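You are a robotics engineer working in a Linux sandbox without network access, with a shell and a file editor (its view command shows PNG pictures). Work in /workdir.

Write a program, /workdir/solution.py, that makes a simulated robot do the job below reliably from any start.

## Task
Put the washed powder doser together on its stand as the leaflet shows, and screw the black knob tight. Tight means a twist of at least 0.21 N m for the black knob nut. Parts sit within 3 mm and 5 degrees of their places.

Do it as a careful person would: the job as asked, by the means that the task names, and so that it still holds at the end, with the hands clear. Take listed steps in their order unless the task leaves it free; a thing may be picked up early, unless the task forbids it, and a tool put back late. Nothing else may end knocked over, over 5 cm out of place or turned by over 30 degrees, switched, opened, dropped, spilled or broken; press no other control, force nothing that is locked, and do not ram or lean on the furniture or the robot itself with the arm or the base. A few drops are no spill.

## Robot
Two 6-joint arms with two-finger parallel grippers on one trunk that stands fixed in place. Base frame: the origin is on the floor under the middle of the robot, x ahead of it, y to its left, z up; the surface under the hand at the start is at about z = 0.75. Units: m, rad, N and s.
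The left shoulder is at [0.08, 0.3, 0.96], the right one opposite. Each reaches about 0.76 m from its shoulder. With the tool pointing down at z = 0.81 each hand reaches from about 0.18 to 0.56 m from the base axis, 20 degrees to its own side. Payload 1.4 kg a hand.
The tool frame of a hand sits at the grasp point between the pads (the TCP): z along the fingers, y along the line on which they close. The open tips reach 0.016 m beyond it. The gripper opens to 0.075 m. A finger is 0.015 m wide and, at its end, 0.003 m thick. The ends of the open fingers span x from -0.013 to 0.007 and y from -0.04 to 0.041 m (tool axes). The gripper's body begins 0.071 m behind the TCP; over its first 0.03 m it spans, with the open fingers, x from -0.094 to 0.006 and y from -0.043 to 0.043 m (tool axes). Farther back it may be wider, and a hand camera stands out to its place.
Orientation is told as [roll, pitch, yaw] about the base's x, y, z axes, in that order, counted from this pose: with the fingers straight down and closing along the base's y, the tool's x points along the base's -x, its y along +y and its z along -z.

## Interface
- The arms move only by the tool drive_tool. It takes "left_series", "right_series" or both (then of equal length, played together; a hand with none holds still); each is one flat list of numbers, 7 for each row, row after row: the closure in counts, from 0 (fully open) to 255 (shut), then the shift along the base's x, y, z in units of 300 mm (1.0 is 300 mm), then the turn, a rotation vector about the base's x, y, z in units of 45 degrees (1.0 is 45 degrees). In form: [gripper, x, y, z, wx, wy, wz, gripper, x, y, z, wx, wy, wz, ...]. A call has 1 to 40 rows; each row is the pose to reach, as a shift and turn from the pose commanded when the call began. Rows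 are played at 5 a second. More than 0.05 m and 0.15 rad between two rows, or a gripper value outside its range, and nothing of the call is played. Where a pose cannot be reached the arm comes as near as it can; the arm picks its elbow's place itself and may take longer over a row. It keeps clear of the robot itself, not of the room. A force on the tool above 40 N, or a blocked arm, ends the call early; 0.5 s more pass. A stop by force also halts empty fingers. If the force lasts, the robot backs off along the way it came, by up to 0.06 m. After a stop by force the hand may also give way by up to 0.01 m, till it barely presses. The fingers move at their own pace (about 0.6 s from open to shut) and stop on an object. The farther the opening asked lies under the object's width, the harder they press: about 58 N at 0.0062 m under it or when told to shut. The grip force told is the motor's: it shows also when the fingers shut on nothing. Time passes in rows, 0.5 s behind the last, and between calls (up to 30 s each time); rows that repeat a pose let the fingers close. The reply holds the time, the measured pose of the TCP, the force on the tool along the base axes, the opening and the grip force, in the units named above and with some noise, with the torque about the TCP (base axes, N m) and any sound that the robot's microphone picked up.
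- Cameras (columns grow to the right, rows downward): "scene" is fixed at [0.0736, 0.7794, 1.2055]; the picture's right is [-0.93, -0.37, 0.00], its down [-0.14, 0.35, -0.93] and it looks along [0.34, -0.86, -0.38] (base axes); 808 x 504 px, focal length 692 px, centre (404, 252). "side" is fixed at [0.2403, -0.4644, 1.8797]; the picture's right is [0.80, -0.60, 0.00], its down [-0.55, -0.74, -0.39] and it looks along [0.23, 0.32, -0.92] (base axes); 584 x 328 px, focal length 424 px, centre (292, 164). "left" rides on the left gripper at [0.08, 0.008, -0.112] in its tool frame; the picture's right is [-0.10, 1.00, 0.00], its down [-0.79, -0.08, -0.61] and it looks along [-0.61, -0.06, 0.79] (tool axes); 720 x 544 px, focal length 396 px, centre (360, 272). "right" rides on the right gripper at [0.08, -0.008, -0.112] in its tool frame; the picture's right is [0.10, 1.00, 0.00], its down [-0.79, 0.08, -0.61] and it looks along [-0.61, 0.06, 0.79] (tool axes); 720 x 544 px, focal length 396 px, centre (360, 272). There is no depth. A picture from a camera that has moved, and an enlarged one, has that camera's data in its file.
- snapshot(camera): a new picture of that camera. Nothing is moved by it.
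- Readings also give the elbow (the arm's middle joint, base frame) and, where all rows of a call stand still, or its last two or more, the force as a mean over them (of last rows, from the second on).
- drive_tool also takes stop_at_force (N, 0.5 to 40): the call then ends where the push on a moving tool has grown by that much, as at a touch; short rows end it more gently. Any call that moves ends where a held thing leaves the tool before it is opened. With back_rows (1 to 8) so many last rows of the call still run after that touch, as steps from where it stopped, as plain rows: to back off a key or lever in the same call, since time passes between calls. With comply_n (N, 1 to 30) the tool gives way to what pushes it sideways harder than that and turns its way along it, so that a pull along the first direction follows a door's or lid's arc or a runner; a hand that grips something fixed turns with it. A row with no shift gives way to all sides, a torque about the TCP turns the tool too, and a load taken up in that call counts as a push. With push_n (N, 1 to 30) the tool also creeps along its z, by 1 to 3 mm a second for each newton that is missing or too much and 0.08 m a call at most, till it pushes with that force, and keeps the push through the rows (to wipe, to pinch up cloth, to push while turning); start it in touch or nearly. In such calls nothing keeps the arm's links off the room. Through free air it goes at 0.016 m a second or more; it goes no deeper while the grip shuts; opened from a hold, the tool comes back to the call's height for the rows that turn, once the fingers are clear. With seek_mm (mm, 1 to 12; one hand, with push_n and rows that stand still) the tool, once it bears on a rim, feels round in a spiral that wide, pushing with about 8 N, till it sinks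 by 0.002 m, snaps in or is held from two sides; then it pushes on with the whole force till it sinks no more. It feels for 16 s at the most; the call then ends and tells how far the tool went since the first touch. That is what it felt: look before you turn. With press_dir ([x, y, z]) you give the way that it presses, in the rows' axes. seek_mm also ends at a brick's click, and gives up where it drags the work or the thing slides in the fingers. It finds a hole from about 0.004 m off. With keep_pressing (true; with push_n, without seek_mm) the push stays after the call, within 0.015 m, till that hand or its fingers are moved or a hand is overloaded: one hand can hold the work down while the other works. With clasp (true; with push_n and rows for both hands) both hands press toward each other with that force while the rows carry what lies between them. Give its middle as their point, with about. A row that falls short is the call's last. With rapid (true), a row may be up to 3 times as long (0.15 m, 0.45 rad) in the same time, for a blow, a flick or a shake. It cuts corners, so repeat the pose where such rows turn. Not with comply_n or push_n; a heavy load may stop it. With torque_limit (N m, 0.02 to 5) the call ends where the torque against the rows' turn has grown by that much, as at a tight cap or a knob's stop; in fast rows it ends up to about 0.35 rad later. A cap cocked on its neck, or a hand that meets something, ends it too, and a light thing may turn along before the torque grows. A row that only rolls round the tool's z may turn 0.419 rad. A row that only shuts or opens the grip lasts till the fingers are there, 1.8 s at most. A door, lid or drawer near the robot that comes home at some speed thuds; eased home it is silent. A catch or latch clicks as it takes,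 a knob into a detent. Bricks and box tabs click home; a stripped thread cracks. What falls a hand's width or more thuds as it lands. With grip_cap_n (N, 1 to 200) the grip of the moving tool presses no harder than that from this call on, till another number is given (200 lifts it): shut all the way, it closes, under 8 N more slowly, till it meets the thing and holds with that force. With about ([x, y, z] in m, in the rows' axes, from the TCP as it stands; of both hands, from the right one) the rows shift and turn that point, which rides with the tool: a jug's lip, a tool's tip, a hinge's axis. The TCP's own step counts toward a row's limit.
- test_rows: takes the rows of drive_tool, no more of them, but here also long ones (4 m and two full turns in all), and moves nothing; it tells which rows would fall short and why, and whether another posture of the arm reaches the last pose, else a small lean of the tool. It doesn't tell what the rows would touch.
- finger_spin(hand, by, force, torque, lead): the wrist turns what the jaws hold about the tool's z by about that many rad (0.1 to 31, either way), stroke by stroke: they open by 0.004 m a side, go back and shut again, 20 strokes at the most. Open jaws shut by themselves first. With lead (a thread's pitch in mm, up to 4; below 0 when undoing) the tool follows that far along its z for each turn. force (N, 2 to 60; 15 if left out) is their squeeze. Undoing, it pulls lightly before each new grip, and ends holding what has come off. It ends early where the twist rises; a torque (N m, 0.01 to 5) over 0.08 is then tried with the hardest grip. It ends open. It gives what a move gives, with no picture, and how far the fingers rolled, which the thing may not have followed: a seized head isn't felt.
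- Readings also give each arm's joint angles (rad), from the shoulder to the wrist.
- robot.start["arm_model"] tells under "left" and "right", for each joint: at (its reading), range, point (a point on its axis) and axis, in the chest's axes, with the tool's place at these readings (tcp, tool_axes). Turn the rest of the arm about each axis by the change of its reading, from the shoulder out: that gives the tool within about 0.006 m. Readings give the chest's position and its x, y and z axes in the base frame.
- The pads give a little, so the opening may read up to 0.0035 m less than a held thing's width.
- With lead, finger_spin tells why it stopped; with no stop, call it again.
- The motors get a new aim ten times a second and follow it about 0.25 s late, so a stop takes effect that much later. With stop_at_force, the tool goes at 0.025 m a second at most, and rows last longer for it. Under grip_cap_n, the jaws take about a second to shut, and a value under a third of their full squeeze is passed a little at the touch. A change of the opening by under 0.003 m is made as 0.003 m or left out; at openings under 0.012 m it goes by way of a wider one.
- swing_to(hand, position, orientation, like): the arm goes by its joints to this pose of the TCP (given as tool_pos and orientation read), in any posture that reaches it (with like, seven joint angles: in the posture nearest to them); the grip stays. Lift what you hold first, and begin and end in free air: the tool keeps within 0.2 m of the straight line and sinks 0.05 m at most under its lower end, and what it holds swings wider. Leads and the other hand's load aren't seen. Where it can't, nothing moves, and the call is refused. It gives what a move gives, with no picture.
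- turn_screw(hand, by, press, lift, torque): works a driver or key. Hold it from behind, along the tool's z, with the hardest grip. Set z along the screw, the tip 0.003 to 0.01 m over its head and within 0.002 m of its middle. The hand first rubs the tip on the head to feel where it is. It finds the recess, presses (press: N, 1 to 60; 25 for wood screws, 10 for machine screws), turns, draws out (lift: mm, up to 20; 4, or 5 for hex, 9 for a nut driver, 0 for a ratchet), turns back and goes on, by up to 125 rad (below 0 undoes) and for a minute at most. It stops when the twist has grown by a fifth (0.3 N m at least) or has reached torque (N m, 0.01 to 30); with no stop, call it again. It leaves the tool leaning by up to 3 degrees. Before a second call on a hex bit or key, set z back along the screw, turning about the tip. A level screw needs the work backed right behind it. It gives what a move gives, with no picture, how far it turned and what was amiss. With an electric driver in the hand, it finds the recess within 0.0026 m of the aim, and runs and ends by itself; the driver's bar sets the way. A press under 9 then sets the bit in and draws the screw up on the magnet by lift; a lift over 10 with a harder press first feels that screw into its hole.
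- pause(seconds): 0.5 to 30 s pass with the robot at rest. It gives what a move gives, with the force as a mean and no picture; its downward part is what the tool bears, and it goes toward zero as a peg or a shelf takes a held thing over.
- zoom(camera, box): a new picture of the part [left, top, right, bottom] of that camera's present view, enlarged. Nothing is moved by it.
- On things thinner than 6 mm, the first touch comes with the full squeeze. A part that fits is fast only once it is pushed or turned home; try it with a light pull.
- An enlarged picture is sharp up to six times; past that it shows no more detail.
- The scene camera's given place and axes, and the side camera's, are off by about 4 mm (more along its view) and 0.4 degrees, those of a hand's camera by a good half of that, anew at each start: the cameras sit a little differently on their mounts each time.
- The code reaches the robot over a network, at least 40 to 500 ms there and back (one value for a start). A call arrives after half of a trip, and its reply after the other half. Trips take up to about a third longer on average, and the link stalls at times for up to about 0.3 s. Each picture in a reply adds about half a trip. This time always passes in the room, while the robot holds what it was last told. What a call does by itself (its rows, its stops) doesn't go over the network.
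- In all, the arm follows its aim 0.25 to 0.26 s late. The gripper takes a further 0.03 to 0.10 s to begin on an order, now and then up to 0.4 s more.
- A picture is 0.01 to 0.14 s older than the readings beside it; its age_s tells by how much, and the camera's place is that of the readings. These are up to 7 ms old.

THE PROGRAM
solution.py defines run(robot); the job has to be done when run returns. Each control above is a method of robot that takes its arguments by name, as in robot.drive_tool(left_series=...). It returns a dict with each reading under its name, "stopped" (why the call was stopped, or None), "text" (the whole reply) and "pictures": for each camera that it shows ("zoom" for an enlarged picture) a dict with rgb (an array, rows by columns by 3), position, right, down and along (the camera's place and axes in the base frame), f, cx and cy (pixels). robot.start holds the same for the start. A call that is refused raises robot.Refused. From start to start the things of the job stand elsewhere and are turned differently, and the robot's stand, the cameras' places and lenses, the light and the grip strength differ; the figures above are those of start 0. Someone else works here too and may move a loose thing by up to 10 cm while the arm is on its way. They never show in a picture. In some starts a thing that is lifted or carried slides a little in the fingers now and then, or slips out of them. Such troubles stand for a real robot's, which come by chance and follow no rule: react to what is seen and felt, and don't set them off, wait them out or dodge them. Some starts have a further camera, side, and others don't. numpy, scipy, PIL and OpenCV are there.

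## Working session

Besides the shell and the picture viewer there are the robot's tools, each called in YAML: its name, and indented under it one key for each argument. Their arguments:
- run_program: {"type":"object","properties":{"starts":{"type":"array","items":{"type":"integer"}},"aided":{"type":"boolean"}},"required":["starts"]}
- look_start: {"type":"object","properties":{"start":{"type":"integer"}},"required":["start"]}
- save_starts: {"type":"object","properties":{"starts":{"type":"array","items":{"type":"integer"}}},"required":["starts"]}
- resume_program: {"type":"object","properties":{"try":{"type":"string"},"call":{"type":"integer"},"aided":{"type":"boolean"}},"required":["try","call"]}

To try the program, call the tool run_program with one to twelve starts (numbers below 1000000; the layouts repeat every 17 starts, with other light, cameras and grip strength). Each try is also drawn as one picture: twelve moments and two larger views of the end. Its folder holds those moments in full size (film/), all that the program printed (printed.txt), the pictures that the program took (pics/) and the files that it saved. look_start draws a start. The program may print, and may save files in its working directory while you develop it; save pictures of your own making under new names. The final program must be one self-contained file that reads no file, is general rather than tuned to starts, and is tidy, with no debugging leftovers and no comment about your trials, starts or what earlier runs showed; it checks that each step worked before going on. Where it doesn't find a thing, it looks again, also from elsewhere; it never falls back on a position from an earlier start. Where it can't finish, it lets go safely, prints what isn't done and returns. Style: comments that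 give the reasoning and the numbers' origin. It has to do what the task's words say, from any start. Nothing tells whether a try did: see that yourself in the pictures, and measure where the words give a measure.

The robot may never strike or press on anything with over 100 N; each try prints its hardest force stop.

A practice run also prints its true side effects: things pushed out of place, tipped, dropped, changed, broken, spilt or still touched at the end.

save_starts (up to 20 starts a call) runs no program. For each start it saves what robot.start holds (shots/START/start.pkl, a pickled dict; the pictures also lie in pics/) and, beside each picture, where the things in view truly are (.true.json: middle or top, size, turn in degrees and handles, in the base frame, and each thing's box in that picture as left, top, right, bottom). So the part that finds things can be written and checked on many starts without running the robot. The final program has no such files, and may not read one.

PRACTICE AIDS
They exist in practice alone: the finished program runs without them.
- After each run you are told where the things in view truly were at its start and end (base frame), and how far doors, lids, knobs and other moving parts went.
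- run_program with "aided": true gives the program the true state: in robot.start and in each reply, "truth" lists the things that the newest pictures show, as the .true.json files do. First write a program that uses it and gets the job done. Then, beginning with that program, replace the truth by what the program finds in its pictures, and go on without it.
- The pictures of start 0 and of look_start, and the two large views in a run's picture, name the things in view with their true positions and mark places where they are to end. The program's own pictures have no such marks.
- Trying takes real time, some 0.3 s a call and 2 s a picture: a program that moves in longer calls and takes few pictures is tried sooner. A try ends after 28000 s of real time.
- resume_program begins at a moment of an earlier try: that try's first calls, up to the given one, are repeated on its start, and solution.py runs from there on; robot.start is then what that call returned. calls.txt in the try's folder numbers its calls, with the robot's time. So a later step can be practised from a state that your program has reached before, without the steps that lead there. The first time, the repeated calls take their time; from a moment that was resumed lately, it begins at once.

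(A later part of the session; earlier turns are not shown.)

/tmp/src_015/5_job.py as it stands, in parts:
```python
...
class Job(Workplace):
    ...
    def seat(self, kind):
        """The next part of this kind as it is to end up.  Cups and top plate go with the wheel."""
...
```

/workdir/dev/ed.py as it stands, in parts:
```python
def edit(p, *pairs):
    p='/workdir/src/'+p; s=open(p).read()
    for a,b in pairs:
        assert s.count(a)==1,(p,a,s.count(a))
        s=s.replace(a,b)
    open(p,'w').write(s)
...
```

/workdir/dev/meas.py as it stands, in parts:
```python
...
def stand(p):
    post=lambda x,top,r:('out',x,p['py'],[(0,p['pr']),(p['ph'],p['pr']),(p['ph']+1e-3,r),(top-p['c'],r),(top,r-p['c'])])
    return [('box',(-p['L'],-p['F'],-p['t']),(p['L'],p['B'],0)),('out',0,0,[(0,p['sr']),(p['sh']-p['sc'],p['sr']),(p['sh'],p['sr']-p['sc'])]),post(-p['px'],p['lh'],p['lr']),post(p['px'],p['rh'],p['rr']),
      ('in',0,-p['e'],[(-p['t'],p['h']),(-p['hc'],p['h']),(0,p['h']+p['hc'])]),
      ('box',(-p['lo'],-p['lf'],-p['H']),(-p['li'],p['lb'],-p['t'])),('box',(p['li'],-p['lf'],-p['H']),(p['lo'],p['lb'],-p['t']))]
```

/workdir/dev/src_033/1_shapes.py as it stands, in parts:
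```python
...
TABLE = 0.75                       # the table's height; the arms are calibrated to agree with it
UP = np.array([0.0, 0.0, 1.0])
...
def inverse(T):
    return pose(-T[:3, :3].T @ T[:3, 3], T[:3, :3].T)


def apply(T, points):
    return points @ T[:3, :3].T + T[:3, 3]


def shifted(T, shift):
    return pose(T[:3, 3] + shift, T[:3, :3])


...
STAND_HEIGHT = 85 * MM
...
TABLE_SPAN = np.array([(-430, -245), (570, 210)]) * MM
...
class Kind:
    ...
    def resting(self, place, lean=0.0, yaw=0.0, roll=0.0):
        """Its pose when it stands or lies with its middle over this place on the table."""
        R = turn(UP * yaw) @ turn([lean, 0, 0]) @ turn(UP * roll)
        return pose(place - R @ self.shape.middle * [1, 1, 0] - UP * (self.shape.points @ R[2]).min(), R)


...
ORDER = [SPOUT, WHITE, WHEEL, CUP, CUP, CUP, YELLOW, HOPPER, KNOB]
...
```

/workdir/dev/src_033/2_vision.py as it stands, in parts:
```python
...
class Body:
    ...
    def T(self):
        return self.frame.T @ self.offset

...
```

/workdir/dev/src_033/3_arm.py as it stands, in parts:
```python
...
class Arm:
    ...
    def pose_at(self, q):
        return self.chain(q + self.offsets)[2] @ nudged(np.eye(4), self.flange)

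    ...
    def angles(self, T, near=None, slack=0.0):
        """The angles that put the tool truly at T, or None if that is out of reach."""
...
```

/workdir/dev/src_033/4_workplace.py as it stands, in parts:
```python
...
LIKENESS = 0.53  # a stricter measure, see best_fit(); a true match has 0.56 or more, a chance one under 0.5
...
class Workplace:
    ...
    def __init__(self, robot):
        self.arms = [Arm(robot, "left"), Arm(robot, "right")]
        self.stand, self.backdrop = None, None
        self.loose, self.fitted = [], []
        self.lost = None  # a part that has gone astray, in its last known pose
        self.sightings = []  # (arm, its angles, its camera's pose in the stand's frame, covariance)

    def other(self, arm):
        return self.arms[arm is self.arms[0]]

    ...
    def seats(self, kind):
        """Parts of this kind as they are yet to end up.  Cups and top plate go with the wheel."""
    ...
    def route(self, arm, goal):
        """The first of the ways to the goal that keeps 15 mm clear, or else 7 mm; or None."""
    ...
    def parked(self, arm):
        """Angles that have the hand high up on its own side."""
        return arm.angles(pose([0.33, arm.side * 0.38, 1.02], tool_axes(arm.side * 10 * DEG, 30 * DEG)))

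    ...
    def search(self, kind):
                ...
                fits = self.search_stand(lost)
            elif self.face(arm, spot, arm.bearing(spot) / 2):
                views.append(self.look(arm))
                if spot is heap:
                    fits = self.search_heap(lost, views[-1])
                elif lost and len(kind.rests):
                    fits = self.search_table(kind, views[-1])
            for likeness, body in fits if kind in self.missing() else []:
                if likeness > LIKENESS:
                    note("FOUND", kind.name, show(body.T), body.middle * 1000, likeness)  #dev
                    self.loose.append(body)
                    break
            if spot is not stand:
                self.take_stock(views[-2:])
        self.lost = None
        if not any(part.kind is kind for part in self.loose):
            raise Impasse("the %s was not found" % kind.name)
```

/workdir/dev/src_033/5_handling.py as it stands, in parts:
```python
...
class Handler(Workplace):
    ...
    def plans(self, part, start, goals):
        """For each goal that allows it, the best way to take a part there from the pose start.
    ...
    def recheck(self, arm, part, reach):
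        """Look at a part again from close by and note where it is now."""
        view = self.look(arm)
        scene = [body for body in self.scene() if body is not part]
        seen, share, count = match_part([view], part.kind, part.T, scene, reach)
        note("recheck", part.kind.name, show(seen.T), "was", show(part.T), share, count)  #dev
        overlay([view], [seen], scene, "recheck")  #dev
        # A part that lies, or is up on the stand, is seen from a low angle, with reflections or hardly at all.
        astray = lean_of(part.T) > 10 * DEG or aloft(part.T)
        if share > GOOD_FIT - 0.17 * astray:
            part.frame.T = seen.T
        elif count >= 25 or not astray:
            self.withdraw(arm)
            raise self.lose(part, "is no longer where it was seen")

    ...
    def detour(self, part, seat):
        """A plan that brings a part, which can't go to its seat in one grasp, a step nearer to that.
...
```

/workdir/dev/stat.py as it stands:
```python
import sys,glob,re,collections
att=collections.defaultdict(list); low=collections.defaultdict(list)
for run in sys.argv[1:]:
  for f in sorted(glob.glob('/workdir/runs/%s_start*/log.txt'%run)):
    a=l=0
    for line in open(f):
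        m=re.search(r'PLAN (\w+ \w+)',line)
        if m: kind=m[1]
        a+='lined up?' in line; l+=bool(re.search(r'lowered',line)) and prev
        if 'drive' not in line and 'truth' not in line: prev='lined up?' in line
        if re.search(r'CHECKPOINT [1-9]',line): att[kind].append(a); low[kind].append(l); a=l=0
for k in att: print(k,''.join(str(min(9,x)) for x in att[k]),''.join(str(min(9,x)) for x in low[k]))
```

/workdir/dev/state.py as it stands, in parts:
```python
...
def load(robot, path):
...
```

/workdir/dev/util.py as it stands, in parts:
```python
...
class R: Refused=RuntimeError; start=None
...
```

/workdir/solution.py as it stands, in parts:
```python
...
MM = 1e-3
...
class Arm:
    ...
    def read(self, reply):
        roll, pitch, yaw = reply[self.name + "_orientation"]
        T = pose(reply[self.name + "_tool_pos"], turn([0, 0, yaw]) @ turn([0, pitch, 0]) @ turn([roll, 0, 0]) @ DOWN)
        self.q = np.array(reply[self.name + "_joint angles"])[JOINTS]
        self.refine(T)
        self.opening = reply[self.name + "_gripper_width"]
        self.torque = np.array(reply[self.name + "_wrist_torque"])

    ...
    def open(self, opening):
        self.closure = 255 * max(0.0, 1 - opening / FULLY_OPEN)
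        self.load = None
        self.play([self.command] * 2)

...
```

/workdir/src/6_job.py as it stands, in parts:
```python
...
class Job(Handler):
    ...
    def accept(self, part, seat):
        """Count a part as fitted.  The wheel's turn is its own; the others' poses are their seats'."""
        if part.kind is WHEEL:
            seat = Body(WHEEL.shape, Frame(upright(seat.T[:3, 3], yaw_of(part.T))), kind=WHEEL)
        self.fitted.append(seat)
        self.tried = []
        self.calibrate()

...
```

View /tmp/m.png

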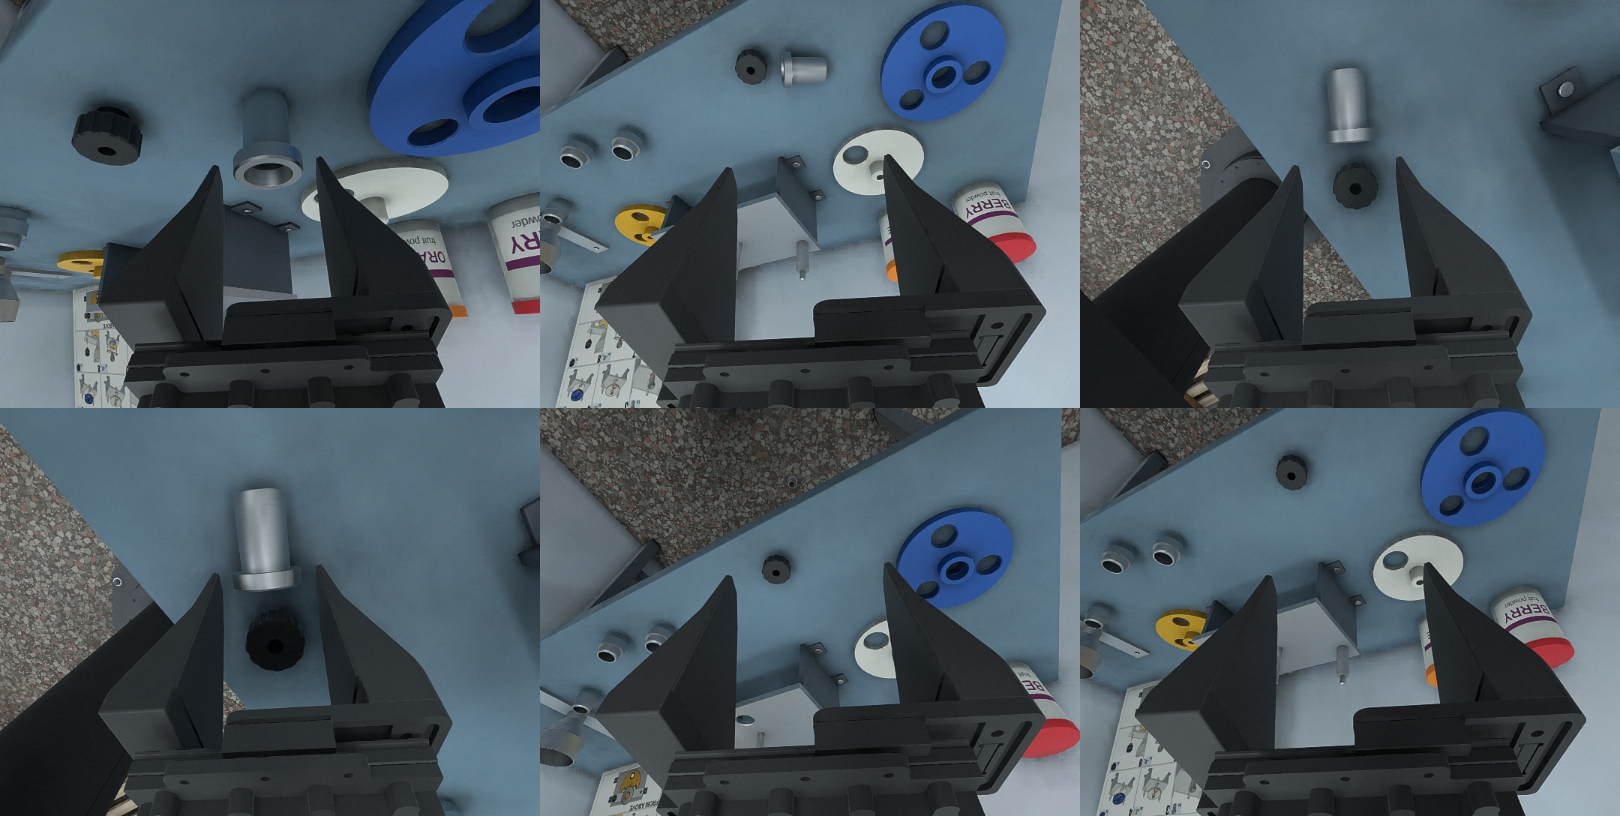

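```bash
cd /workdir && python3 - <<'E'
import cv2, numpy as np
d='runs/036_start77/pics/'
n=['104_left','105_zoom','111_right']
ims=[cv2.resize(cv2.imread(d+x+'.png'),(600,453)) for x in n]
cv2.imwrite('/tmp/m.png',np.hstack(ims))
E
cat dev/r2.py dev/r11.py dev/ov.sh dev/lg.sh; cat dev/state.py | head -120
```

```text
import traceback
def keep_views(job):
    """dev only: keep the views that are taken while something is lost or toppled"""
    look = job.look
    def looking(arm, *a, **k):
        v = look(arm, *a, **k)
        if job.lost or any(lean_of(b.T) > 10 * DEG or b.T[2, 3] > .79 for b in job.loose):
            pickle.dump(dict(png=cv2.imencode(".png", v.rgb)[1], f=v.f, cx=v.centre[0] + .5, cy=v.centre[1] + .5, T=v.frame.T, arm=job.arms.index(arm),
                             qs=[x.q for x in job.arms], openings=[x.opening for x in job.arms]), open("view_%03d.pkl" % CALLS[0], "wb"))
        return v
    job.look = looking
    search = job.search
    def searching(kind):
        if job.lost: save(job, "lost%d" % CALLS[0])
        return search(kind)
    job.search = searching
def run(robot):
    global TRUTH
    TRUTH = True
    job = Job(Counted(robot))
    keep_views(job)
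    try:
        try:
            job.survey(); job.search(ORDER[0]); save(job, "0")
            job.work()
            print("DONE")
        except (Trouble, Impasse) as t:
            note("IMPASSE", t); print("IMPASSE", t)
        job.leave()
    except Exception:
        note(traceback.format_exc()); print(traceback.format_exc()[-300:])
import traceback
def run(robot):
    global TRUTH
    TRUTH = True
    near = lambda f: np.abs(pickle.load(open(f, "rb"))["arms"][1]["q"] - np.array(robot.start["right_joint angles"])[JOINTS]).max()
    job = load(robot, min(["/workdir/runs/%s/state_9.pkl" % r for r in ("033_start73", "026_start49", "033_start62")], key=near))
    try:
        job.work(); job.look(job.arms[1]); job.leave(); print(job.twist)
    except Exception:
        note(traceback.format_exc()); print(traceback.format_exc()[-300:])
#!/bin/bash
for d in /workdir/runs/$1_start*; do echo "== ${d##*_start}"; grep -h "TROUBLE\|IMPASSE\|FOUND\|wide\|TIGHT \|blocked\|out of reach\|Error" $d/log.txt | sed -e 's/lead.*stopped in/ stopped in/' -e 's/TIGHT \[.*\(.\{32\}\)$/TIGHT ..\1/' | cut -c1-150; done; date
#!/bin/bash
# lg.sh run start [from] [to] [width]
grep -v "  drive\|    truth" /workdir/runs/$1_start$2/log.txt | awk -v a=${3:-0} -v b=${4:-9999} '{n=substr($1,2)+0; if(n>=a&&n<=b)print}' | sed -E 's/ sd \[[^]]*\]//; s/arrive (left|right) \[[^]]*\]/arrive/' | cut -c1-${5:-170}
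KINDS = {k.name: k for k in ORDER}
def save(job, tag):
    if os.environ.get("OFFLINE"): return
    wheel = next((b for b in job.fitted if b.kind is WHEEL), None)
    B = lambda b: b and (b.kind.name, b.frame.T, b.offset, bool(wheel and b is not wheel and b.frame is wheel.frame))
    D = dict(calls=CALLS[0], stand=job.stand.T, loose=[B(b) for b in job.loose], fitted=[B(b) for b in job.fitted], lost=B(job.lost),
             sight=[(job.arms.index(s[0]), *s[1:]) for s in job.sightings], start={k: v for k, v in job.arms[0].robot.start.items()},
             arms=[{k: (B(v) if k == "load" else v) for k, v in vars(a).items() if k not in ("robot", "lens")} for a in job.arms])
    D["start"] = dict(D["start"], pictures={k: v for k, v in D["start"]["pictures"].items() if k in ("left", "right")})
    pickle.dump(D, open("state_%s.pkl" % tag, "wb"))
    note("CHECKPOINT", tag, "call", CALLS[0])
def load(robot, path):
    D = pickle.load(open(path, "rb"))
    robot = Counted(robot); robot.start = D["start"]; CALLS[0] = D["calls"]
    job = Job(robot)
    def B(b):
        if not b: return b
        if len(b) == 2: return Body(KINDS[b[0]].shape, Frame(b[1]), kind=KINDS[b[0]])
        return Body(KINDS[b[0]].shape, next(x.frame for x in job.fitted if x.kind is WHEEL) if b[3] else Frame(b[1]), b[2], KINDS[b[0]])
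    job.stand = Body(STAND, Frame(D["stand"])); job.backdrop = Body(BACKDROP, job.stand.frame)
    job.loose = [B(b) for b in D["loose"]]; job.lost = B(D.get("lost"))
    for b in D["fitted"]: job.fitted.append(B(b))
    job.sightings = [(job.arms[s[0]], *s[1:]) for s in D["sight"]]
    for a, d in zip(job.arms, D["arms"]):
        vars(a).update(d); a.load = B(a.load)
    return job
```

View /tmp/m.png

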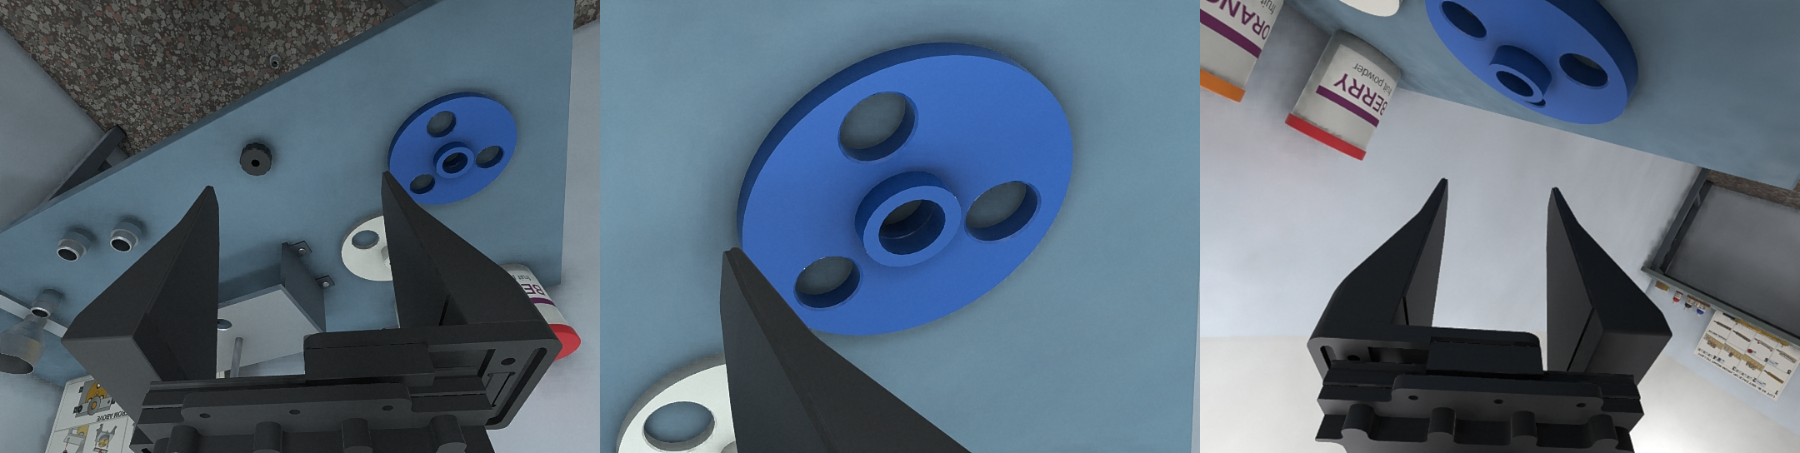

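```bash
cd /workdir && cp -r src dev/src_036 && cp solution.py dev/solution_036.py && python3 - <<'E'
exec(open('dev/ed.py').read())
edit('4_workplace.py',
("""        self.lost = None  # a part that has gone astray, in its last known pose
""","""        self.lost = None  # a part that has gone astray, in its last known pose
        self.mirages = []  # where a part seemed to be, in this step, till a hand came close
"""),
("""                if likeness > LIKENESS:
""","""                vain_trips = sum(np.linalg.norm(body.middle - place) < 15 * MM for place in self.mirages)
                if likeness > LIKENESS and vain_trips < 2:
"""))
edit('5_handling.py',
("""        elif count >= 25 or not astray:
""","""        elif count >= 25 or not astray:
            self.mirages.append(part.middle)
"""))
edit('6_job.py',
("""        self.tried = []
""","""        self.tried, self.mirages = [], []
"""))
E
sed 's/    job = Job(Counted(robot))/    global MOST_TRIES; MOST_TRIES = 7\n    job = Job(Counted(robot))/' dev/r2.py > dev/r12.py; python3 dev/build.py dev/state.py dev/r12.py
```

```text
2358 lines
```

run_program:
  starts: [77]
  aided: true

```text
start 77: the program ran to its end; ended at 851 s after 445 calls; force stops 0; side effects: none; picture: runs/037_start77/film.png
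truly, at the start (base frame, m): outlet spout middle [0.406, 0.185, 0.772], turned -55.0 degrees; white wear plate middle [0.563, 0.217, 0.765], turned -47.0 degrees; blue cup wheel middle [0.439, 0.296, 0.762], turned -79.0 degrees; measuring cup middle [0.42, -0.085, 0.768], turned -56.0 degrees; measuring cup middle [0.413, -0.157, 0.768], turned -68.0 degrees; measuring cup middle [0.5, -0.293, 0.768], turned -76.0 degrees; yellow top plate middle [0.6, -0.192, 0.764], turned -97.0 degrees; powder hopper middle [0.542, -0.366, 0.791], turned 11.0 degrees; black knob nut middle [0.375, 0.107, 0.761], turned 78.0 degrees; berry powder tub middle [0.688, 0.366, 0.806], turned -85.0 degrees; orange powder tub middle [0.705, 0.242, 0.806], turned -97.0 degrees; leaflet middle [0.78, -0.298, 0.899], turned -82.0 degrees
truly, at the end (base frame, m): outlet spout middle [0.545, -0.008, 0.821], turned -66.0 degrees; white wear plate middle [0.583, -0.002, 0.85], turned -82.0 degrees; blue cup wheel middle [0.584, -0.003, 0.855], turned -81.0 degrees; measuring cup middle [0.598, 0.034, 0.861], turned -59.0 degrees; measuring cup middle [0.609, -0.034, 0.861], turned -57.0 degrees; measuring cup middle [0.544, -0.009, 0.861], turned -46.0 degrees; yellow top plate middle [0.584, -0.003, 0.881], turned -81.0 degrees; powder hopper middle [0.623, 0.003, 0.921], turned 98.0 degrees; black knob nut middle [0.635, -0.082, 0.897], turned 54.0 degrees; berry powder tub middle [0.688, 0.366, 0.806], turned -85.0 degrees; orange powder tub middle [0.705, 0.242, 0.806], turned -97.0 degrees
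DONE
```

```bash
cd /workdir; sh dev/ov.sh 037; sh dev/lg.sh 037 77 28 50; diff -r src dev/src_036
```

```text
== 77
[441 1517s] TIGHT ..0 15.0 13.0 28.0 31.0 37.0] 0.05
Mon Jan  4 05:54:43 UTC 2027
[28 69s] fingers right [-3.6  0.5  5.2] 0.98
[28 69s] stand [573.8   5.9 835.0] yaw -81.0 lean 0.0 [(array([ -4.4,  12.4,  -4.6,  69.5,  30.6, -30.8]), array([-0.2, -0.3,  0.7, -3.1, -1.4,  1.7])), (array([ 21.6,   
[28 73s] vote powder hopper [ 538.4 -362.4  750.4] yaw 11.9 lean 0.6 413.47
[28 78s] vote white wear plate [548.5 224.9 750.2] yaw -46.0 lean 0.3 383.90
[28 78s] vote white wear plate [548.5 224.9 750.2] yaw -46.1 lean 0.3 331.96
[28 80s] vote yellow top plate [ 593.3 -183.5  748.6] yaw 23.9 lean 0.3 409.66
[28 81s] vote blue cup wheel [423.3 306.3 751.0] yaw 41.3 lean 0.5 340.23
[28 82s] vote outlet spout [394.7 189.9 750.1] yaw -0.0 lean 0.2 130.32
[28 83s] vote measuring cup [ 404.0 -156.1  748.8] yaw -0.0 lean 0.1 157.07
[28 83s] vote measuring cup [410.3 -80.3 749.6] yaw 0.0 lean 0.1 119.96
[28 83s] vote measuring cup [ 492.8 -290.2  750.2] yaw -0.0 lean 0.2 118.61
[28 84s] vote black knob nut [362.7 115.7 750.4] yaw 0.0 lean 0.0 91.70
[28 84s] CHECKPOINT 0 call 28
[28 87s] PLAN outlet spout 3.61 left [17.0 34.5 43.0] tilt 30.00 from [394.7 189.9 750.1] yaw -0.0 lean 0.2 to [534.3  -0.3 799.0] yaw -11.0 lean 0.0
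[31 111s] recheck outlet spout [392.4 190.7 750.3] yaw 0.0 lean 0.3 was [394.7 189.9 750.1] yaw -0.0 lean 0.2 0.84 184.65
[32 113s] arrive [ 1.8 -0.8  2.5 -4.5 -5.4 -6.6]
[33 114s] recheck outlet spout [392.0 191.2 749.8] yaw 0.0 lean 0.4 was [392.4 190.7 750.3] yaw 0.0 lean 0.3 0.83 175.04
[35 117s] recheck outlet spout [392.0 191.6 749.6] yaw 0.0 lean 0.5 was [392.0 191.2 749.8] yaw 0.0 lean 0.4 0.87 222.81
[35 117s] grasp miss [ 1.3 -0.2  1.6]
[40 146s] arrive [ 1.5  1.1  4.9  1.5 -9.0  5.3]
[42 148s] measure outlet spout [  1.2 -42.7   3.0] yaw 69.7 lean 0.5 moved [-0.5 -0.4 -0.1  3.5 -1.2 -0.0] [(0.87, 317), (0.93, 1388)] [array([-0.2, -0.5,  0.3,  3.3, -0.
[42 148s] lined up? [  2.5   1.6 -39.0  -2.0  -7.8   5.3] aside 2.95
[43 152s] arrive [-0.2 -0.7 -0.1 -3.3  1.8  1.6]
[45 155s] measure outlet spout [ -0.5 -39.5   5.5] yaw 69.9 lean 0.2 moved [ 0.2 -0.2  0.3  0.1  0.6  0.0] [(0.85, 317), (0.93, 1398)] [array([-0.0, -0.6,  0.4,  3.4, -0.
[45 155s] lined up? [ -0.5  -0.6 -41.5  -3.4   1.2   1.6] aside 0.77
[46 159s] lowered 30.50 31.95 floor 5.39
[47 162s] lowered 19.95 21.42 floor 5.39
[48 165s] lowered 9.42 13.20 floor 5.39
[49 172s] wiggled 2.50 13.20 1.79
[50 175s] lowered -3.00 1.39 floor 5.39
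diff -r src/4_workplace.py dev/src_036/4_workplace.py
43d42
<         self.mirages = []  # where a part seemed to be, in this step, till a hand came close
479,480c478
<                 vain_trips = sum(np.linalg.norm(body.middle - place) < 15 * MM for place in self.mirages)
<                 if likeness > LIKENESS and vain_trips < 2:
---
>                 if likeness > LIKENESS:
diff -r src/5_handling.py dev/src_036/5_handling.py
140d139
<             self.mirages.append(part.middle)
diff -r src/6_job.py dev/src_036/6_job.py
353c353
<         self.tried, self.mirages = [], []
---
>         self.tried = []
```

```bash
cd /workdir && cat > solution.py <<'E'
def run(robot):
    s = robot.start
    print(s["stopped"], s["left_tool_pos"], s["left_orientation"], s["left_gripper_width"], s["left_grip_force"])
    print(s["text"][:300])
    for k in range(4):
        r = robot.snapshot(camera="scene")
        print([t for t in r["truth"] if "spout" in str(t)][:1])
        robot.pause(seconds=0.5)
    robot.snapshot(camera="left")
E
```

```text
(no output)
```

resume_program:
  try: "036_start77"
  call: 57
  aided: true

```text
start 77: the program ran to its end; ended at 123 s after 9 calls; force stops 0; side effects: pd spout is still touched; picture: runs/038_start77/film.png
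truly, at the start (base frame, m): outlet spout middle [0.406, 0.185, 0.772], turned -55.0 degrees; white wear plate middle [0.563, 0.217, 0.765], turned -47.0 degrees; blue cup wheel middle [0.439, 0.296, 0.762], turned -79.0 degrees; measuring cup middle [0.42, -0.085, 0.768], turned -56.0 degrees; measuring cup middle [0.413, -0.157, 0.768], turned -68.0 degrees; measuring cup middle [0.5, -0.293, 0.768], turned -76.0 degrees; yellow top plate middle [0.6, -0.192, 0.764], turned -97.0 degrees; powder hopper middle [0.542, -0.366, 0.791], turned 11.0 degrees; black knob nut middle [0.375, 0.107, 0.761], turned 78.0 degrees; berry powder tub middle [0.688, 0.366, 0.806], turned -85.0 degrees; orange powder tub middle [0.705, 0.242, 0.806], turned -97.0 degrees; leaflet middle [0.78, -0.298, 0.899], turned -82.0 degrees
truly, at the end (base frame, m): outlet spout middle [0.395, 0.157, 0.796], turned -27.0 degrees; white wear plate middle [0.563, 0.217, 0.765], turned -47.0 degrees; blue cup wheel middle [0.439, 0.296, 0.762], turned -79.0 degrees; measuring cup middle [0.42, -0.085, 0.768], turned -56.0 degrees; measuring cup middle [0.413, -0.157, 0.768], turned -68.0 degrees; measuring cup middle [0.5, -0.293, 0.768], turned -76.0 degrees; yellow top plate middle [0.6, -0.192, 0.764], turned -97.0 degrees; powder hopper middle [0.542, -0.366, 0.791], turned 11.0 degrees; black knob nut middle [0.375, 0.107, 0.761], turned 78.0 degrees; orange powder tub middle [0.705, 0.242, 0.806], turned -97.0 degrees; berry powder tub middle [0.688, 0.366, 0.806], turned -85.0 degrees; leaflet middle [0.78, -0.298, 0.899], turned -82.0 degrees
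None [0.3789, 0.1284, 0.8112] [0.061, 0.23, -1.878] 0.0328 41.4
clock: 118.5
left_tool_pos: [0.3789, 0.1284, 0.8112]
left_orientation: [0.061, 0.23, -1.878]
left_ft_force: [0.5, -0.3, -1.8]
left_wrist_torque: [-0.02, -0.04, -0.02]
left_gripper_width: 0.0328
left_grip_force: 41.4
left_joint angles: [0.712, 0.604, 0.0, 1.799, 0.775, 1.806, -1.169]
left_elbow: [0.1
[{'name': 'outlet spout', 'centre': [0.395, 0.157, 0.796], 'size': [0.034, 0.034, 0.044], 'yaw': -27.0, 'tilt': 82, 'foot_top_z': [0.77, 0.823]}]
[{'name': 'outlet spout', 'centre': [0.395, 0.157, 0.796], 'size': [0.034, 0.034, 0.044], 'yaw': -27.0, 'tilt': 82, 'foot_top_z': [0.77, 0.823]}]
[{'name': 'outlet spout', 'centre': [0.395, 0.157, 0.796], 'size': [0.034, 0.034, 0.044], 'yaw': -27.0, 'tilt': 82, 'foot_top_z': [0.77, 0.823]}]
[{'name': 'outlet spout', 'centre': [0.395, 0.157, 0.796], 'size': [0.034, 0.034, 0.044], 'yaw': -27.0, 'tilt': 82, 'foot_top_z': [0.77, 0.823]}]
```

resume_program:
  try: "036_start77"
  call: 58
  aided: true

```text
start 77: the program ran to its end; ended at 125 s after 9 calls; force stops 0; side effects: pd spout on the floor; picture: runs/039_start77/film.png
truly, at the start (base frame, m): outlet spout middle [0.406, 0.185, 0.772], turned -55.0 degrees; white wear plate middle [0.563, 0.217, 0.765], turned -47.0 degrees; blue cup wheel middle [0.439, 0.296, 0.762], turned -79.0 degrees; measuring cup middle [0.42, -0.085, 0.768], turned -56.0 degrees; measuring cup middle [0.413, -0.157, 0.768], turned -68.0 degrees; measuring cup middle [0.5, -0.293, 0.768], turned -76.0 degrees; yellow top plate middle [0.6, -0.192, 0.764], turned -97.0 degrees; powder hopper middle [0.542, -0.366, 0.791], turned 11.0 degrees; black knob nut middle [0.375, 0.107, 0.761], turned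 78.0 degrees; berry powder tub middle [0.688, 0.366, 0.806], turned -85.0 degrees; orange powder tub middle [0.705, 0.242, 0.806], turned -97.0 degrees; leaflet middle [0.78, -0.298, 0.899], turned -82.0 degrees
truly, at the end (base frame, m): outlet spout middle [0.48, 0.045, 0.022], turned 56.0 degrees; white wear plate middle [0.563, 0.217, 0.765], turned -47.0 degrees; blue cup wheel middle [0.439, 0.296, 0.762], turned -79.0 degrees; measuring cup middle [0.42, -0.085, 0.768], turned -56.0 degrees; measuring cup middle [0.413, -0.157, 0.768], turned -68.0 degrees; measuring cup middle [0.5, -0.293, 0.768], turned -76.0 degrees; yellow top plate middle [0.6, -0.192, 0.764], turned -97.0 degrees; powder hopper middle [0.542, -0.366, 0.791], turned 11.0 degrees; black knob nut middle [0.375, 0.107, 0.761], turned 78.0 degrees; orange powder tub middle [0.705, 0.242, 0.806], turned -97.0 degrees; leaflet middle [0.78, -0.298, 0.899], turned -82.0 degrees; berry powder tub middle [0.688, 0.366, 0.806], turned -85.0 degrees
stopped in row 6 (left hand): the held thing left the tool; the commanded pose is now the measured one [0.3438, 0.1481, 0.888] [0.066, 0.227, -1.88] 0.0034 0.0
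clock: 120.4
left_tool_pos: [0.3438, 0.1481, 0.888]
left_orientation: [0.066, 0.227, -1.88]
left_ft_force: [2.0, -1.2, -1.0]
left_wrist_torque: [-0.03, -0.05, -0.03]
left_gripper_width: 0.0034
left_grip_force: 0.0
left_joint angles: [0.735, 0.328, 0.0, 1.874, 0.972, 1.805, -1.148]
left_elbow: [0.137
[{'name': 'outlet spout', 'centre': [0.188, 0.21, 0.068], 'size': [0.034, 0.034, 0.044], 'yaw': -89.0, 'tilt': 56, 'foot_top_z': [0.039, 0.097]}]
[{'name': 'outlet spout', 'centre': [0.572, 0.125, 0.035], 'size': [0.034, 0.034, 0.044], 'yaw': 126.0, 'tilt': 118, 'foot_top_z': [0.006, 0.064]}]
[{'name': 'outlet spout', 'centre': [0.479, 0.044, 0.023], 'size': [0.034, 0.034, 0.044], 'yaw': 56.0, 'tilt': 179, 'foot_top_z': [0.001, 0.045]}]
[{'name': 'outlet spout', 'centre': [0.48, 0.045, 0.022], 'size': [0.034, 0.034, 0.044], 'yaw': 56.0, 'tilt': 180, 'foot_top_z': [0.0, 0.044]}]
```

```bash
cd /workdir && python3 dev/build.py final; ls dev; grep -l OFFLINE dev/*.py; cat dev/build.py; ls -d runs/0{26,27,28,30,31,33,37}_* | tr '\n' ' '
```

```text
2220 lines
a1.py
a2.py
a3.py
a4.py
a5.py
a6.py
a7.py
build.py
crops.py
ed.py
final_029.py
g1.py
g2.py
g3.py
hooks.py
kin0.py
lg.sh
m1.py
m2.py
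meas.py
off.py
ov.sh
r1.py
r10.py
r11.py
r12.py
r2.py
r3.py
r4.py
r5.py
r6.py
r7.py
r8.py
r9.py
solution_036.py
src_016
src_021
src_022
src_026
src_033
src_036
stat.py
state.py
t1.py
t10.py
t11.py
t12.py
t13.py
t14.py
t15.py
t16.py
t17.py
t18.py
t19.py
t2.py
t20.py
t21.py
t22.py
t23.py
t24.py
t25.py
t26.py
t27.py
t28.py
t3.py
t4.py
t5.py
t6.py
t7.py
t8.py
t9.py
util.py
dev/hooks.py
dev/off.py
dev/state.py
dev/t13.py
import sys, glob, re
"""build.py [final] | build.py extra.py  -> solution.py"""
src = "\n\n".join(open(f).read().rstrip("\n") + "\n" for f in sorted(glob.glob("/workdir/src/*.py")))
if sys.argv[1:2] == ["final"]:
    src = "".join(l for l in src.splitlines(True) if not l.rstrip().endswith("#dev"))
else:
    src += "\n\n" + open("/workdir/dev/hooks.py").read()
    for f in sys.argv[1:]:
        src += "\n\n" + open(f).read()
open("/workdir/solution.py", "w").write(src)
compile(src, "solution.py", "exec")
print(len(src.splitlines()), "lines")
runs/026_start48 runs/026_start49 runs/026_start50 runs/026_start51 runs/026_start52 runs/026_start53 runs/026_start54 runs/026_start55 runs/027_start52 runs/028_start52 runs/030_start61 runs/031_start61 runs/031_start62 runs/031_start63 runs/031_start64 runs/031_start65 runs/031_start66 runs/031_start67 runs/031_start68 runs/033_start62 runs/033_start69 runs/033_start70 runs/033_start71 runs/033_start72 runs/033_start73 runs/033_start74 runs/033_start75 runs/037_start77 
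```

```bash
cd /workdir && cat dev/off.py dev/hooks.py; cat dev/t13.py; cat dev/t27.py; ls runs/033_start7*/state_lost* runs/031*/state_lost* runs/026*/state_lost*; python3 dev/stat.py 026 031 033 | tail -40
```

```text
import os, glob
os.environ["OFFLINE"] = "1"
for _f in sorted(glob.glob("/workdir/src/*.py")) + ["/workdir/dev/hooks.py"]:
    exec(compile(open(_f).read(), _f, "exec"))
class Fake:
    Refused = RuntimeError
    def __init__(s, n): s.start = pickle.load(open(f"/workdir/shots/{n}/start.pkl", "rb"))
# ---- development hooks
import pickle, time, os
np.set_printoptions(suppress=True, precision=1, linewidth=220, floatmode="fixed")
LOGF = open("log.txt", "a") if not os.environ.get("OFFLINE") else None
CALLS = [0]
T0 = time.time()
def note(*a):
    s = "[%d %.0fs] " % (CALLS[0], time.time() - T0) + " ".join(("%.2f" % x if isinstance(x, float) else str(x)) for x in a)
    if LOGF: LOGF.write(s + "\n"); LOGF.flush()
    else: print(s)
def note_call(arm, reply, n):
    t = reply["text"]
    extra = [l for l in t.split("\n") if any(w in l.lower() for w in ("sound", "reach", "stop", "thud", "click", "crack", "slip", "left the"))]
    T = arm.pose
    note("  drive", arm.name, n, "t=%.0f" % reply.get("clock", -1), T[:3, 3] * 1000, "w=%.1f" % (arm.opening * 1000), "g=%.0f" % reply[arm.name + "_grip_force"], "lead", (arm.command - arm.q) * 1000,
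         "F", np.array(reply[arm.name + "_ft_force"]), "Mz %.2f" % arm.torque[2], reply["stopped"] or "", " | ".join(extra)[:300])
def show(T): return "%s yaw %.1f lean %.1f" % (T[:3, 3] * 1000, yaw_of(T) / DEG, lean_of(T) / DEG)
def overlay(views, bodies, scene, tag):
    ims = []
    for view in views:
        im = cv2.resize(np.ascontiguousarray(view.rgb[..., ::-1]), None, fx=1.5, fy=1.5, interpolation=cv2.INTER_CUBIC)
        for k, b in enumerate(bodies):
            p, _ = visible_edges(view, b, list(bodies) + [s for s in scene if s not in bodies])
            for u in view.project(apply(b.T, p)):
                cv2.circle(im, tuple(int(x) for x in ((u + .5) * 1.5 - .5) * 16), 14, (0, 0, 255) if b.kind else (0, 255, 0), -1, cv2.LINE_AA, 4)
        ims.append(cv2.resize(im[::-1, ::-1], (int(im.shape[1] * 816 / im.shape[0]), 816)))
    cv2.imwrite("ov_%03d_%s.jpg" % (CALLS[0], tag.replace(" ", "_")), np.hstack(ims))
class Counted:
    def __init__(self, robot):
        self.r = robot; self.start = robot.start; self.Refused = robot.Refused; self.replies = []
    def __getattr__(self, name):
        f = getattr(self.r, name)
        def call(**k):
            CALLS[0] += 1
            r = f(**k)
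            if "truth" in r and name in ("snapshot", "zoom") and TRUTH:
                note("    truth", "; ".join("%s %d,%d,%d y%d t%d" % (t["name"].split()[-1] if "plate" not in t["name"] else t["name"].split()[0], *(round(x * 1000) for x in t["centre"]), t["yaw"], t["tilt"]) for t in r["truth"] if "leaf" not in t["name"]))
            return r
        return call
    def __reduce__(self): return (int, ())
TRUTH = False
# survey offline on the runs' pictures
import sys, resource
src=sys.argv[1]
import os,glob
os.environ["OFFLINE"]="1"
for _f in sorted(glob.glob(src+"/*.py"))+["/workdir/dev/hooks.py"]: exec(compile(open(_f).read(),_f,"exec"))
exec(open('state.py').read()); exec(open('util.py').read())
def note(*a): pass
for d in sorted(glob.glob('/workdir/runs/01[35]_start*')):
    if not os.path.exists(d+'/state_0.pkl'): continue
    job=load(R,d+'/state_0.pkl'); old=job.loose; job.loose=[]
    P=[p[:-4] for p in sorted(glob.glob(d+'/pics/*.png')) if not '/000_' in p][:12]
    t=time.time(); views=[]
    for p in P:
        v=view_of(job,p); v.hands=[Body(hand_shape(FULLY_OPEN),Frame(v.arm.pose))]; views.append(v)
    st=[find_stand(v) for v in (views[0],views[6])]; t1=time.time()
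    job.take_stock(views)
    err=[min([np.linalg.norm(b.T[:2,3]-o.T[:2,3])*1000 for b in job.loose if b.kind is o.kind],default=999) for o in old]
    print(d[-11:],[None if s is None else round(np.linalg.norm(s[:3,3]-job.stand.T[:3,3])*1000) for s in st],len(job.loose),np.round(err),'%.0fs %.0fs'%(t1-t,time.time()-t1),resource.getrusage(0).ru_maxrss//1024,'MB',flush=True)
exec(open('off.py').read()); exec(open('state.py').read()); exec(open('util.py').read())
d='/workdir/runs/026_start52/'
job=load(R(),d+'state_lost73.pkl')
V=[kept(job,d+'view_%03d.pkl'%k) for k in (76,78,80,82)]
ims=[v.rgb[::-1,::-1,::-1] for v in V]
cv2.imwrite('/tmp/a.jpg',np.vstack([np.hstack(ims[:2]),np.hstack(ims[2:])]))
print([(b.kind.name,show(b.T)) for b in job.loose], show(job.lost.T))
runs/026_start49/state_lost176.pkl
runs/026_start50/state_lost62.pkl
runs/026_start52/state_lost73.pkl
runs/026_start54/state_lost183.pkl
runs/031_start61/state_lost207.pkl
runs/031_start62/state_lost97.pkl
runs/031_start66/state_lost183.pkl
runs/031_start66/state_lost260.pkl
runs/033_start70/state_lost178.pkl
runs/033_start71/state_lost34.pkl
runs/033_start74/state_lost34.pkl
runs/033_start75/state_lost255.pkl
outlet spout 222122115222222223111224 111111111111111111111111
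white wear 22222222123222221222222 11111111111111111111111
blue cup 22222223223232221222212 11111111111111111111111
measuring cup 122122222132222243222223223232122222331232236242312221232222121223 111111111111111112111111111111111111111111113111111111111111111111
yellow top 2224232222222262222322 1111111111111131111111
powder hopper 2322222313334222222122 1111111111111111111111
black knob 2224223121221141132229 1111112111111131121128
```

```bash
cd /workdir/dev && cat util.py; cat > t29.py <<'E'
import sys
exec(open('off.py').read()); exec(open('state.py').read()); exec(open('util.py').read())
def note(*a): pass
rng=np.random.default_rng(0)
CASES='/tmp/cases.pkl'
def setup(f,c):
    job=load(R(),f); arm=job.arms[c['arm']]; part=job.loose.pop(c['part'])
    o=job.other(arm); o.q=job.parked(o)
    arm.q,arm.load,arm.grasp,arm.opening=c['q'],part,c['grasp'],c['w']
    return job,arm
if not os.path.exists(CASES):
    cases=[]
    for d in sorted(glob.glob('/workdir/runs/03[137]_start*'))[2:]:
        for k in range(9):
          for lying in ([0,1,1] if k in (0,3,8) else [0]):
            f=d+'/state_%d.pkl'%k
            if not os.path.exists(f): continue
            job=load(R(),f); kind=ORDER[k]
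            parts=[p for p in job.loose if p.kind is kind]
            if not parts: continue
            part=parts[0]; seat=job.seats(kind)[0]
            if lying: part.frame.T=kind.resting(np.r_[part.T[:2,3],TABLE],kind.rests[0],rng.uniform(0,6.28))
            plan=next(job.plans(part,part.T,[seat.T]),None); up=kind.entry+.022
            if not plan:
                try: plan=job.detour(part,seat); up=.03
                except Impasse: print('no plan',f); continue
            arm=plan.arm
            q=arm.angles(shifted(part.T@plan.hold,UP*.035)); g=shifted(plan.goal@plan.hold,UP*up)
            if up!=.03 and kind.seat[1]>0: g=shifted(g,-.07*job.stand.T[:3,1])
            goal=arm.angles(g,slack=.045)
            if q is None or goal is None: continue
            cases.append((f,dict(arm=job.arms.index(arm),part=job.loose.index(part),q=q,grasp=inverse(plan.hold),w=2*plan.grip[0],goal=goal,lying=lying)))
    pickle.dump(cases,open(CASES,'wb'))
out=[]
for f,c in pickle.load(open(CASES,'rb')):
    job,arm=setup(f,c); t=time.time()
    path=job.route(arm,c['goal']); t=time.time()-t
    if path is None: print(f,'none'); continue
    P=np.array([apply(inverse(job.stand.T)@arm.pose_at(q)@arm.grasp,arm.load.shape.middle) for q in [arm.q]+path])
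    edge=(P[:,1]-TABLE_SPAN[0,1])*1000; h=(P[:,2]+STAND_HEIGHT)*1000
    out.append((arm.load.kind.name,c['lying'],edge[0],edge.min(),h[edge.argmin()],h.max(),h[-1],len(path),t,np.mean(np.exp(-np.maximum(edge,0)/h))))
    if len(sys.argv)>1: print(f[14:],out[-1][:2],np.round(out[-1][2:],1))
for key in sorted({o[:2] for o in out}):
    A=np.array([o[2:] for o in out if o[:2]==key])
    print(key,len(A),'start edge %.0f min edge %.0f (worst %.0f) h there %.0f hmax %.0f hend %.0f rows %.0f t %.1f risk %.2f'%(A[:,0].mean(),A[:,1].mean(),A[:,1].min(),*A[:,2:].mean(0)),'backward',(A[:,0]-A[:,1]>10).sum())
E
time python3 t29.py
```

```text
import json
from PIL import Image
class R: Refused=RuntimeError; start=None
def pic(path):
    p=json.load(open(path+'.json')); p['rgb']=np.array(Image.open(path+'.png').convert('RGB')); return p
def view_of(job,path,arm=None,opening=None):
    p=pic(path); arm=arm or job.arms['right' in path]
    T=camera_pose(p)@inverse(arm.given_mount)
    q=arm.unchain(T,arm.q)
    if q is None or arm.leeway(q)<-.3: q=arm.unchain(T,arm.angles(T,slack=1))
    arm.q=q
    if opening: arm.opening=opening
    return View(p,Frame(arm.pose@arm.mount),arm,job.hands())
def kept(job, path):
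    d = pickle.load(open(path, "rb"))
    for a, q, o in zip(job.arms, d["qs"], d["openings"]): a.q, a.opening = q, o
    return View(dict(rgb=cv2.imdecode(d["png"], 1), f=d["f"], cx=d["cx"], cy=d["cy"]), Frame(d["T"]), job.arms[d["arm"]], job.hands())
Still running in the background as job /tmp/bash_jobs.1000/77adb7f1a275 (pid 7303).
```

```bash
cat /tmp/bash_jobs.1000/77adb7f1a275/stdout | tail -5; ls -la /tmp/cases.pkl
```

```text
    return View(p,Frame(arm.pose@arm.mount),arm,job.hands())
def kept(job, path):
    d = pickle.load(open(path, "rb"))
    for a, q, o in zip(job.arms, d["qs"], d["openings"]): a.q, a.opening = q, o
    return View(dict(rgb=cv2.imdecode(d["png"], 1), f=d["f"], cx=d["cx"], cy=d["cy"]), Frame(d["T"]), job.arms[d["arm"]], job.hands())
ls: cannot access '/tmp/cases.pkl': No such file or directory
```

```bash
cat /tmp/bash_jobs.1000/77adb7f1a275/stdout | tail -n +17; cat /tmp/bash_jobs.1000/77adb7f1a275/stderr
```

```text
    return View(dict(rgb=cv2.imdecode(d["png"], 1), f=d["f"], cx=d["cx"], cy=d["cy"]), Frame(d["T"]), job.arms[d["arm"]], job.hands())
('black knob nut', 0) 15 start edge 95 min edge 67 (worst 13) h there 70 hmax 180 hend 180 rows 18 t 0.1 risk 0.35 backward 9
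('black knob nut', 1) 30 start edge 95 min edge 66 (worst 10) h there 72 hmax 123 hend 107 rows 33 t 0.1 risk 0.29 backward 23
('blue cup wheel', 0) 15 start edge 144 min edge 138 (worst 86) h there 143 hmax 192 hend 149 rows 26 t 0.1 risk 0.29 backward 4
('measuring cup', 0) 45 start edge 79 min edge 61 (worst -4) h there 101 hmax 162 hend 145 rows 21 t 0.1 risk 0.35 backward 18
('measuring cup', 1) 30 start edge 77 min edge 53 (worst -47) h there 123 hmax 179 hend 99 rows 39 t 0.2 risk 0.41 backward 16
('outlet spout', 0) 15 start edge 83 min edge 57 (worst 41) h there 63 hmax 130 hend 129 rows 17 t 0.0 risk 0.30 backward 8
('outlet spout', 1) 30 start edge 83 min edge 56 (worst -9) h there 104 hmax 141 hend 105 rows 35 t 0.1 risk 0.36 backward 16
('powder hopper', 0) 15 start edge 177 min edge 170 (worst 118) h there 167 hmax 216 hend 210 rows 31 t 0.1 risk 0.35 backward 2
('white wear plate', 0) 15 start edge 255 min edge 231 (worst 189) h there 175 hmax 181 hend 179 rows 19 t 0.1 risk 0.19 backward 10
('yellow top plate', 0) 15 start edge 238 min edge 178 (worst 157) h there 163 hmax 179 hend 178 rows 21 t 0.1 risk 0.25 backward 15

real	24m21.251s
user	24m10.107s
sys	0m1.557s
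```

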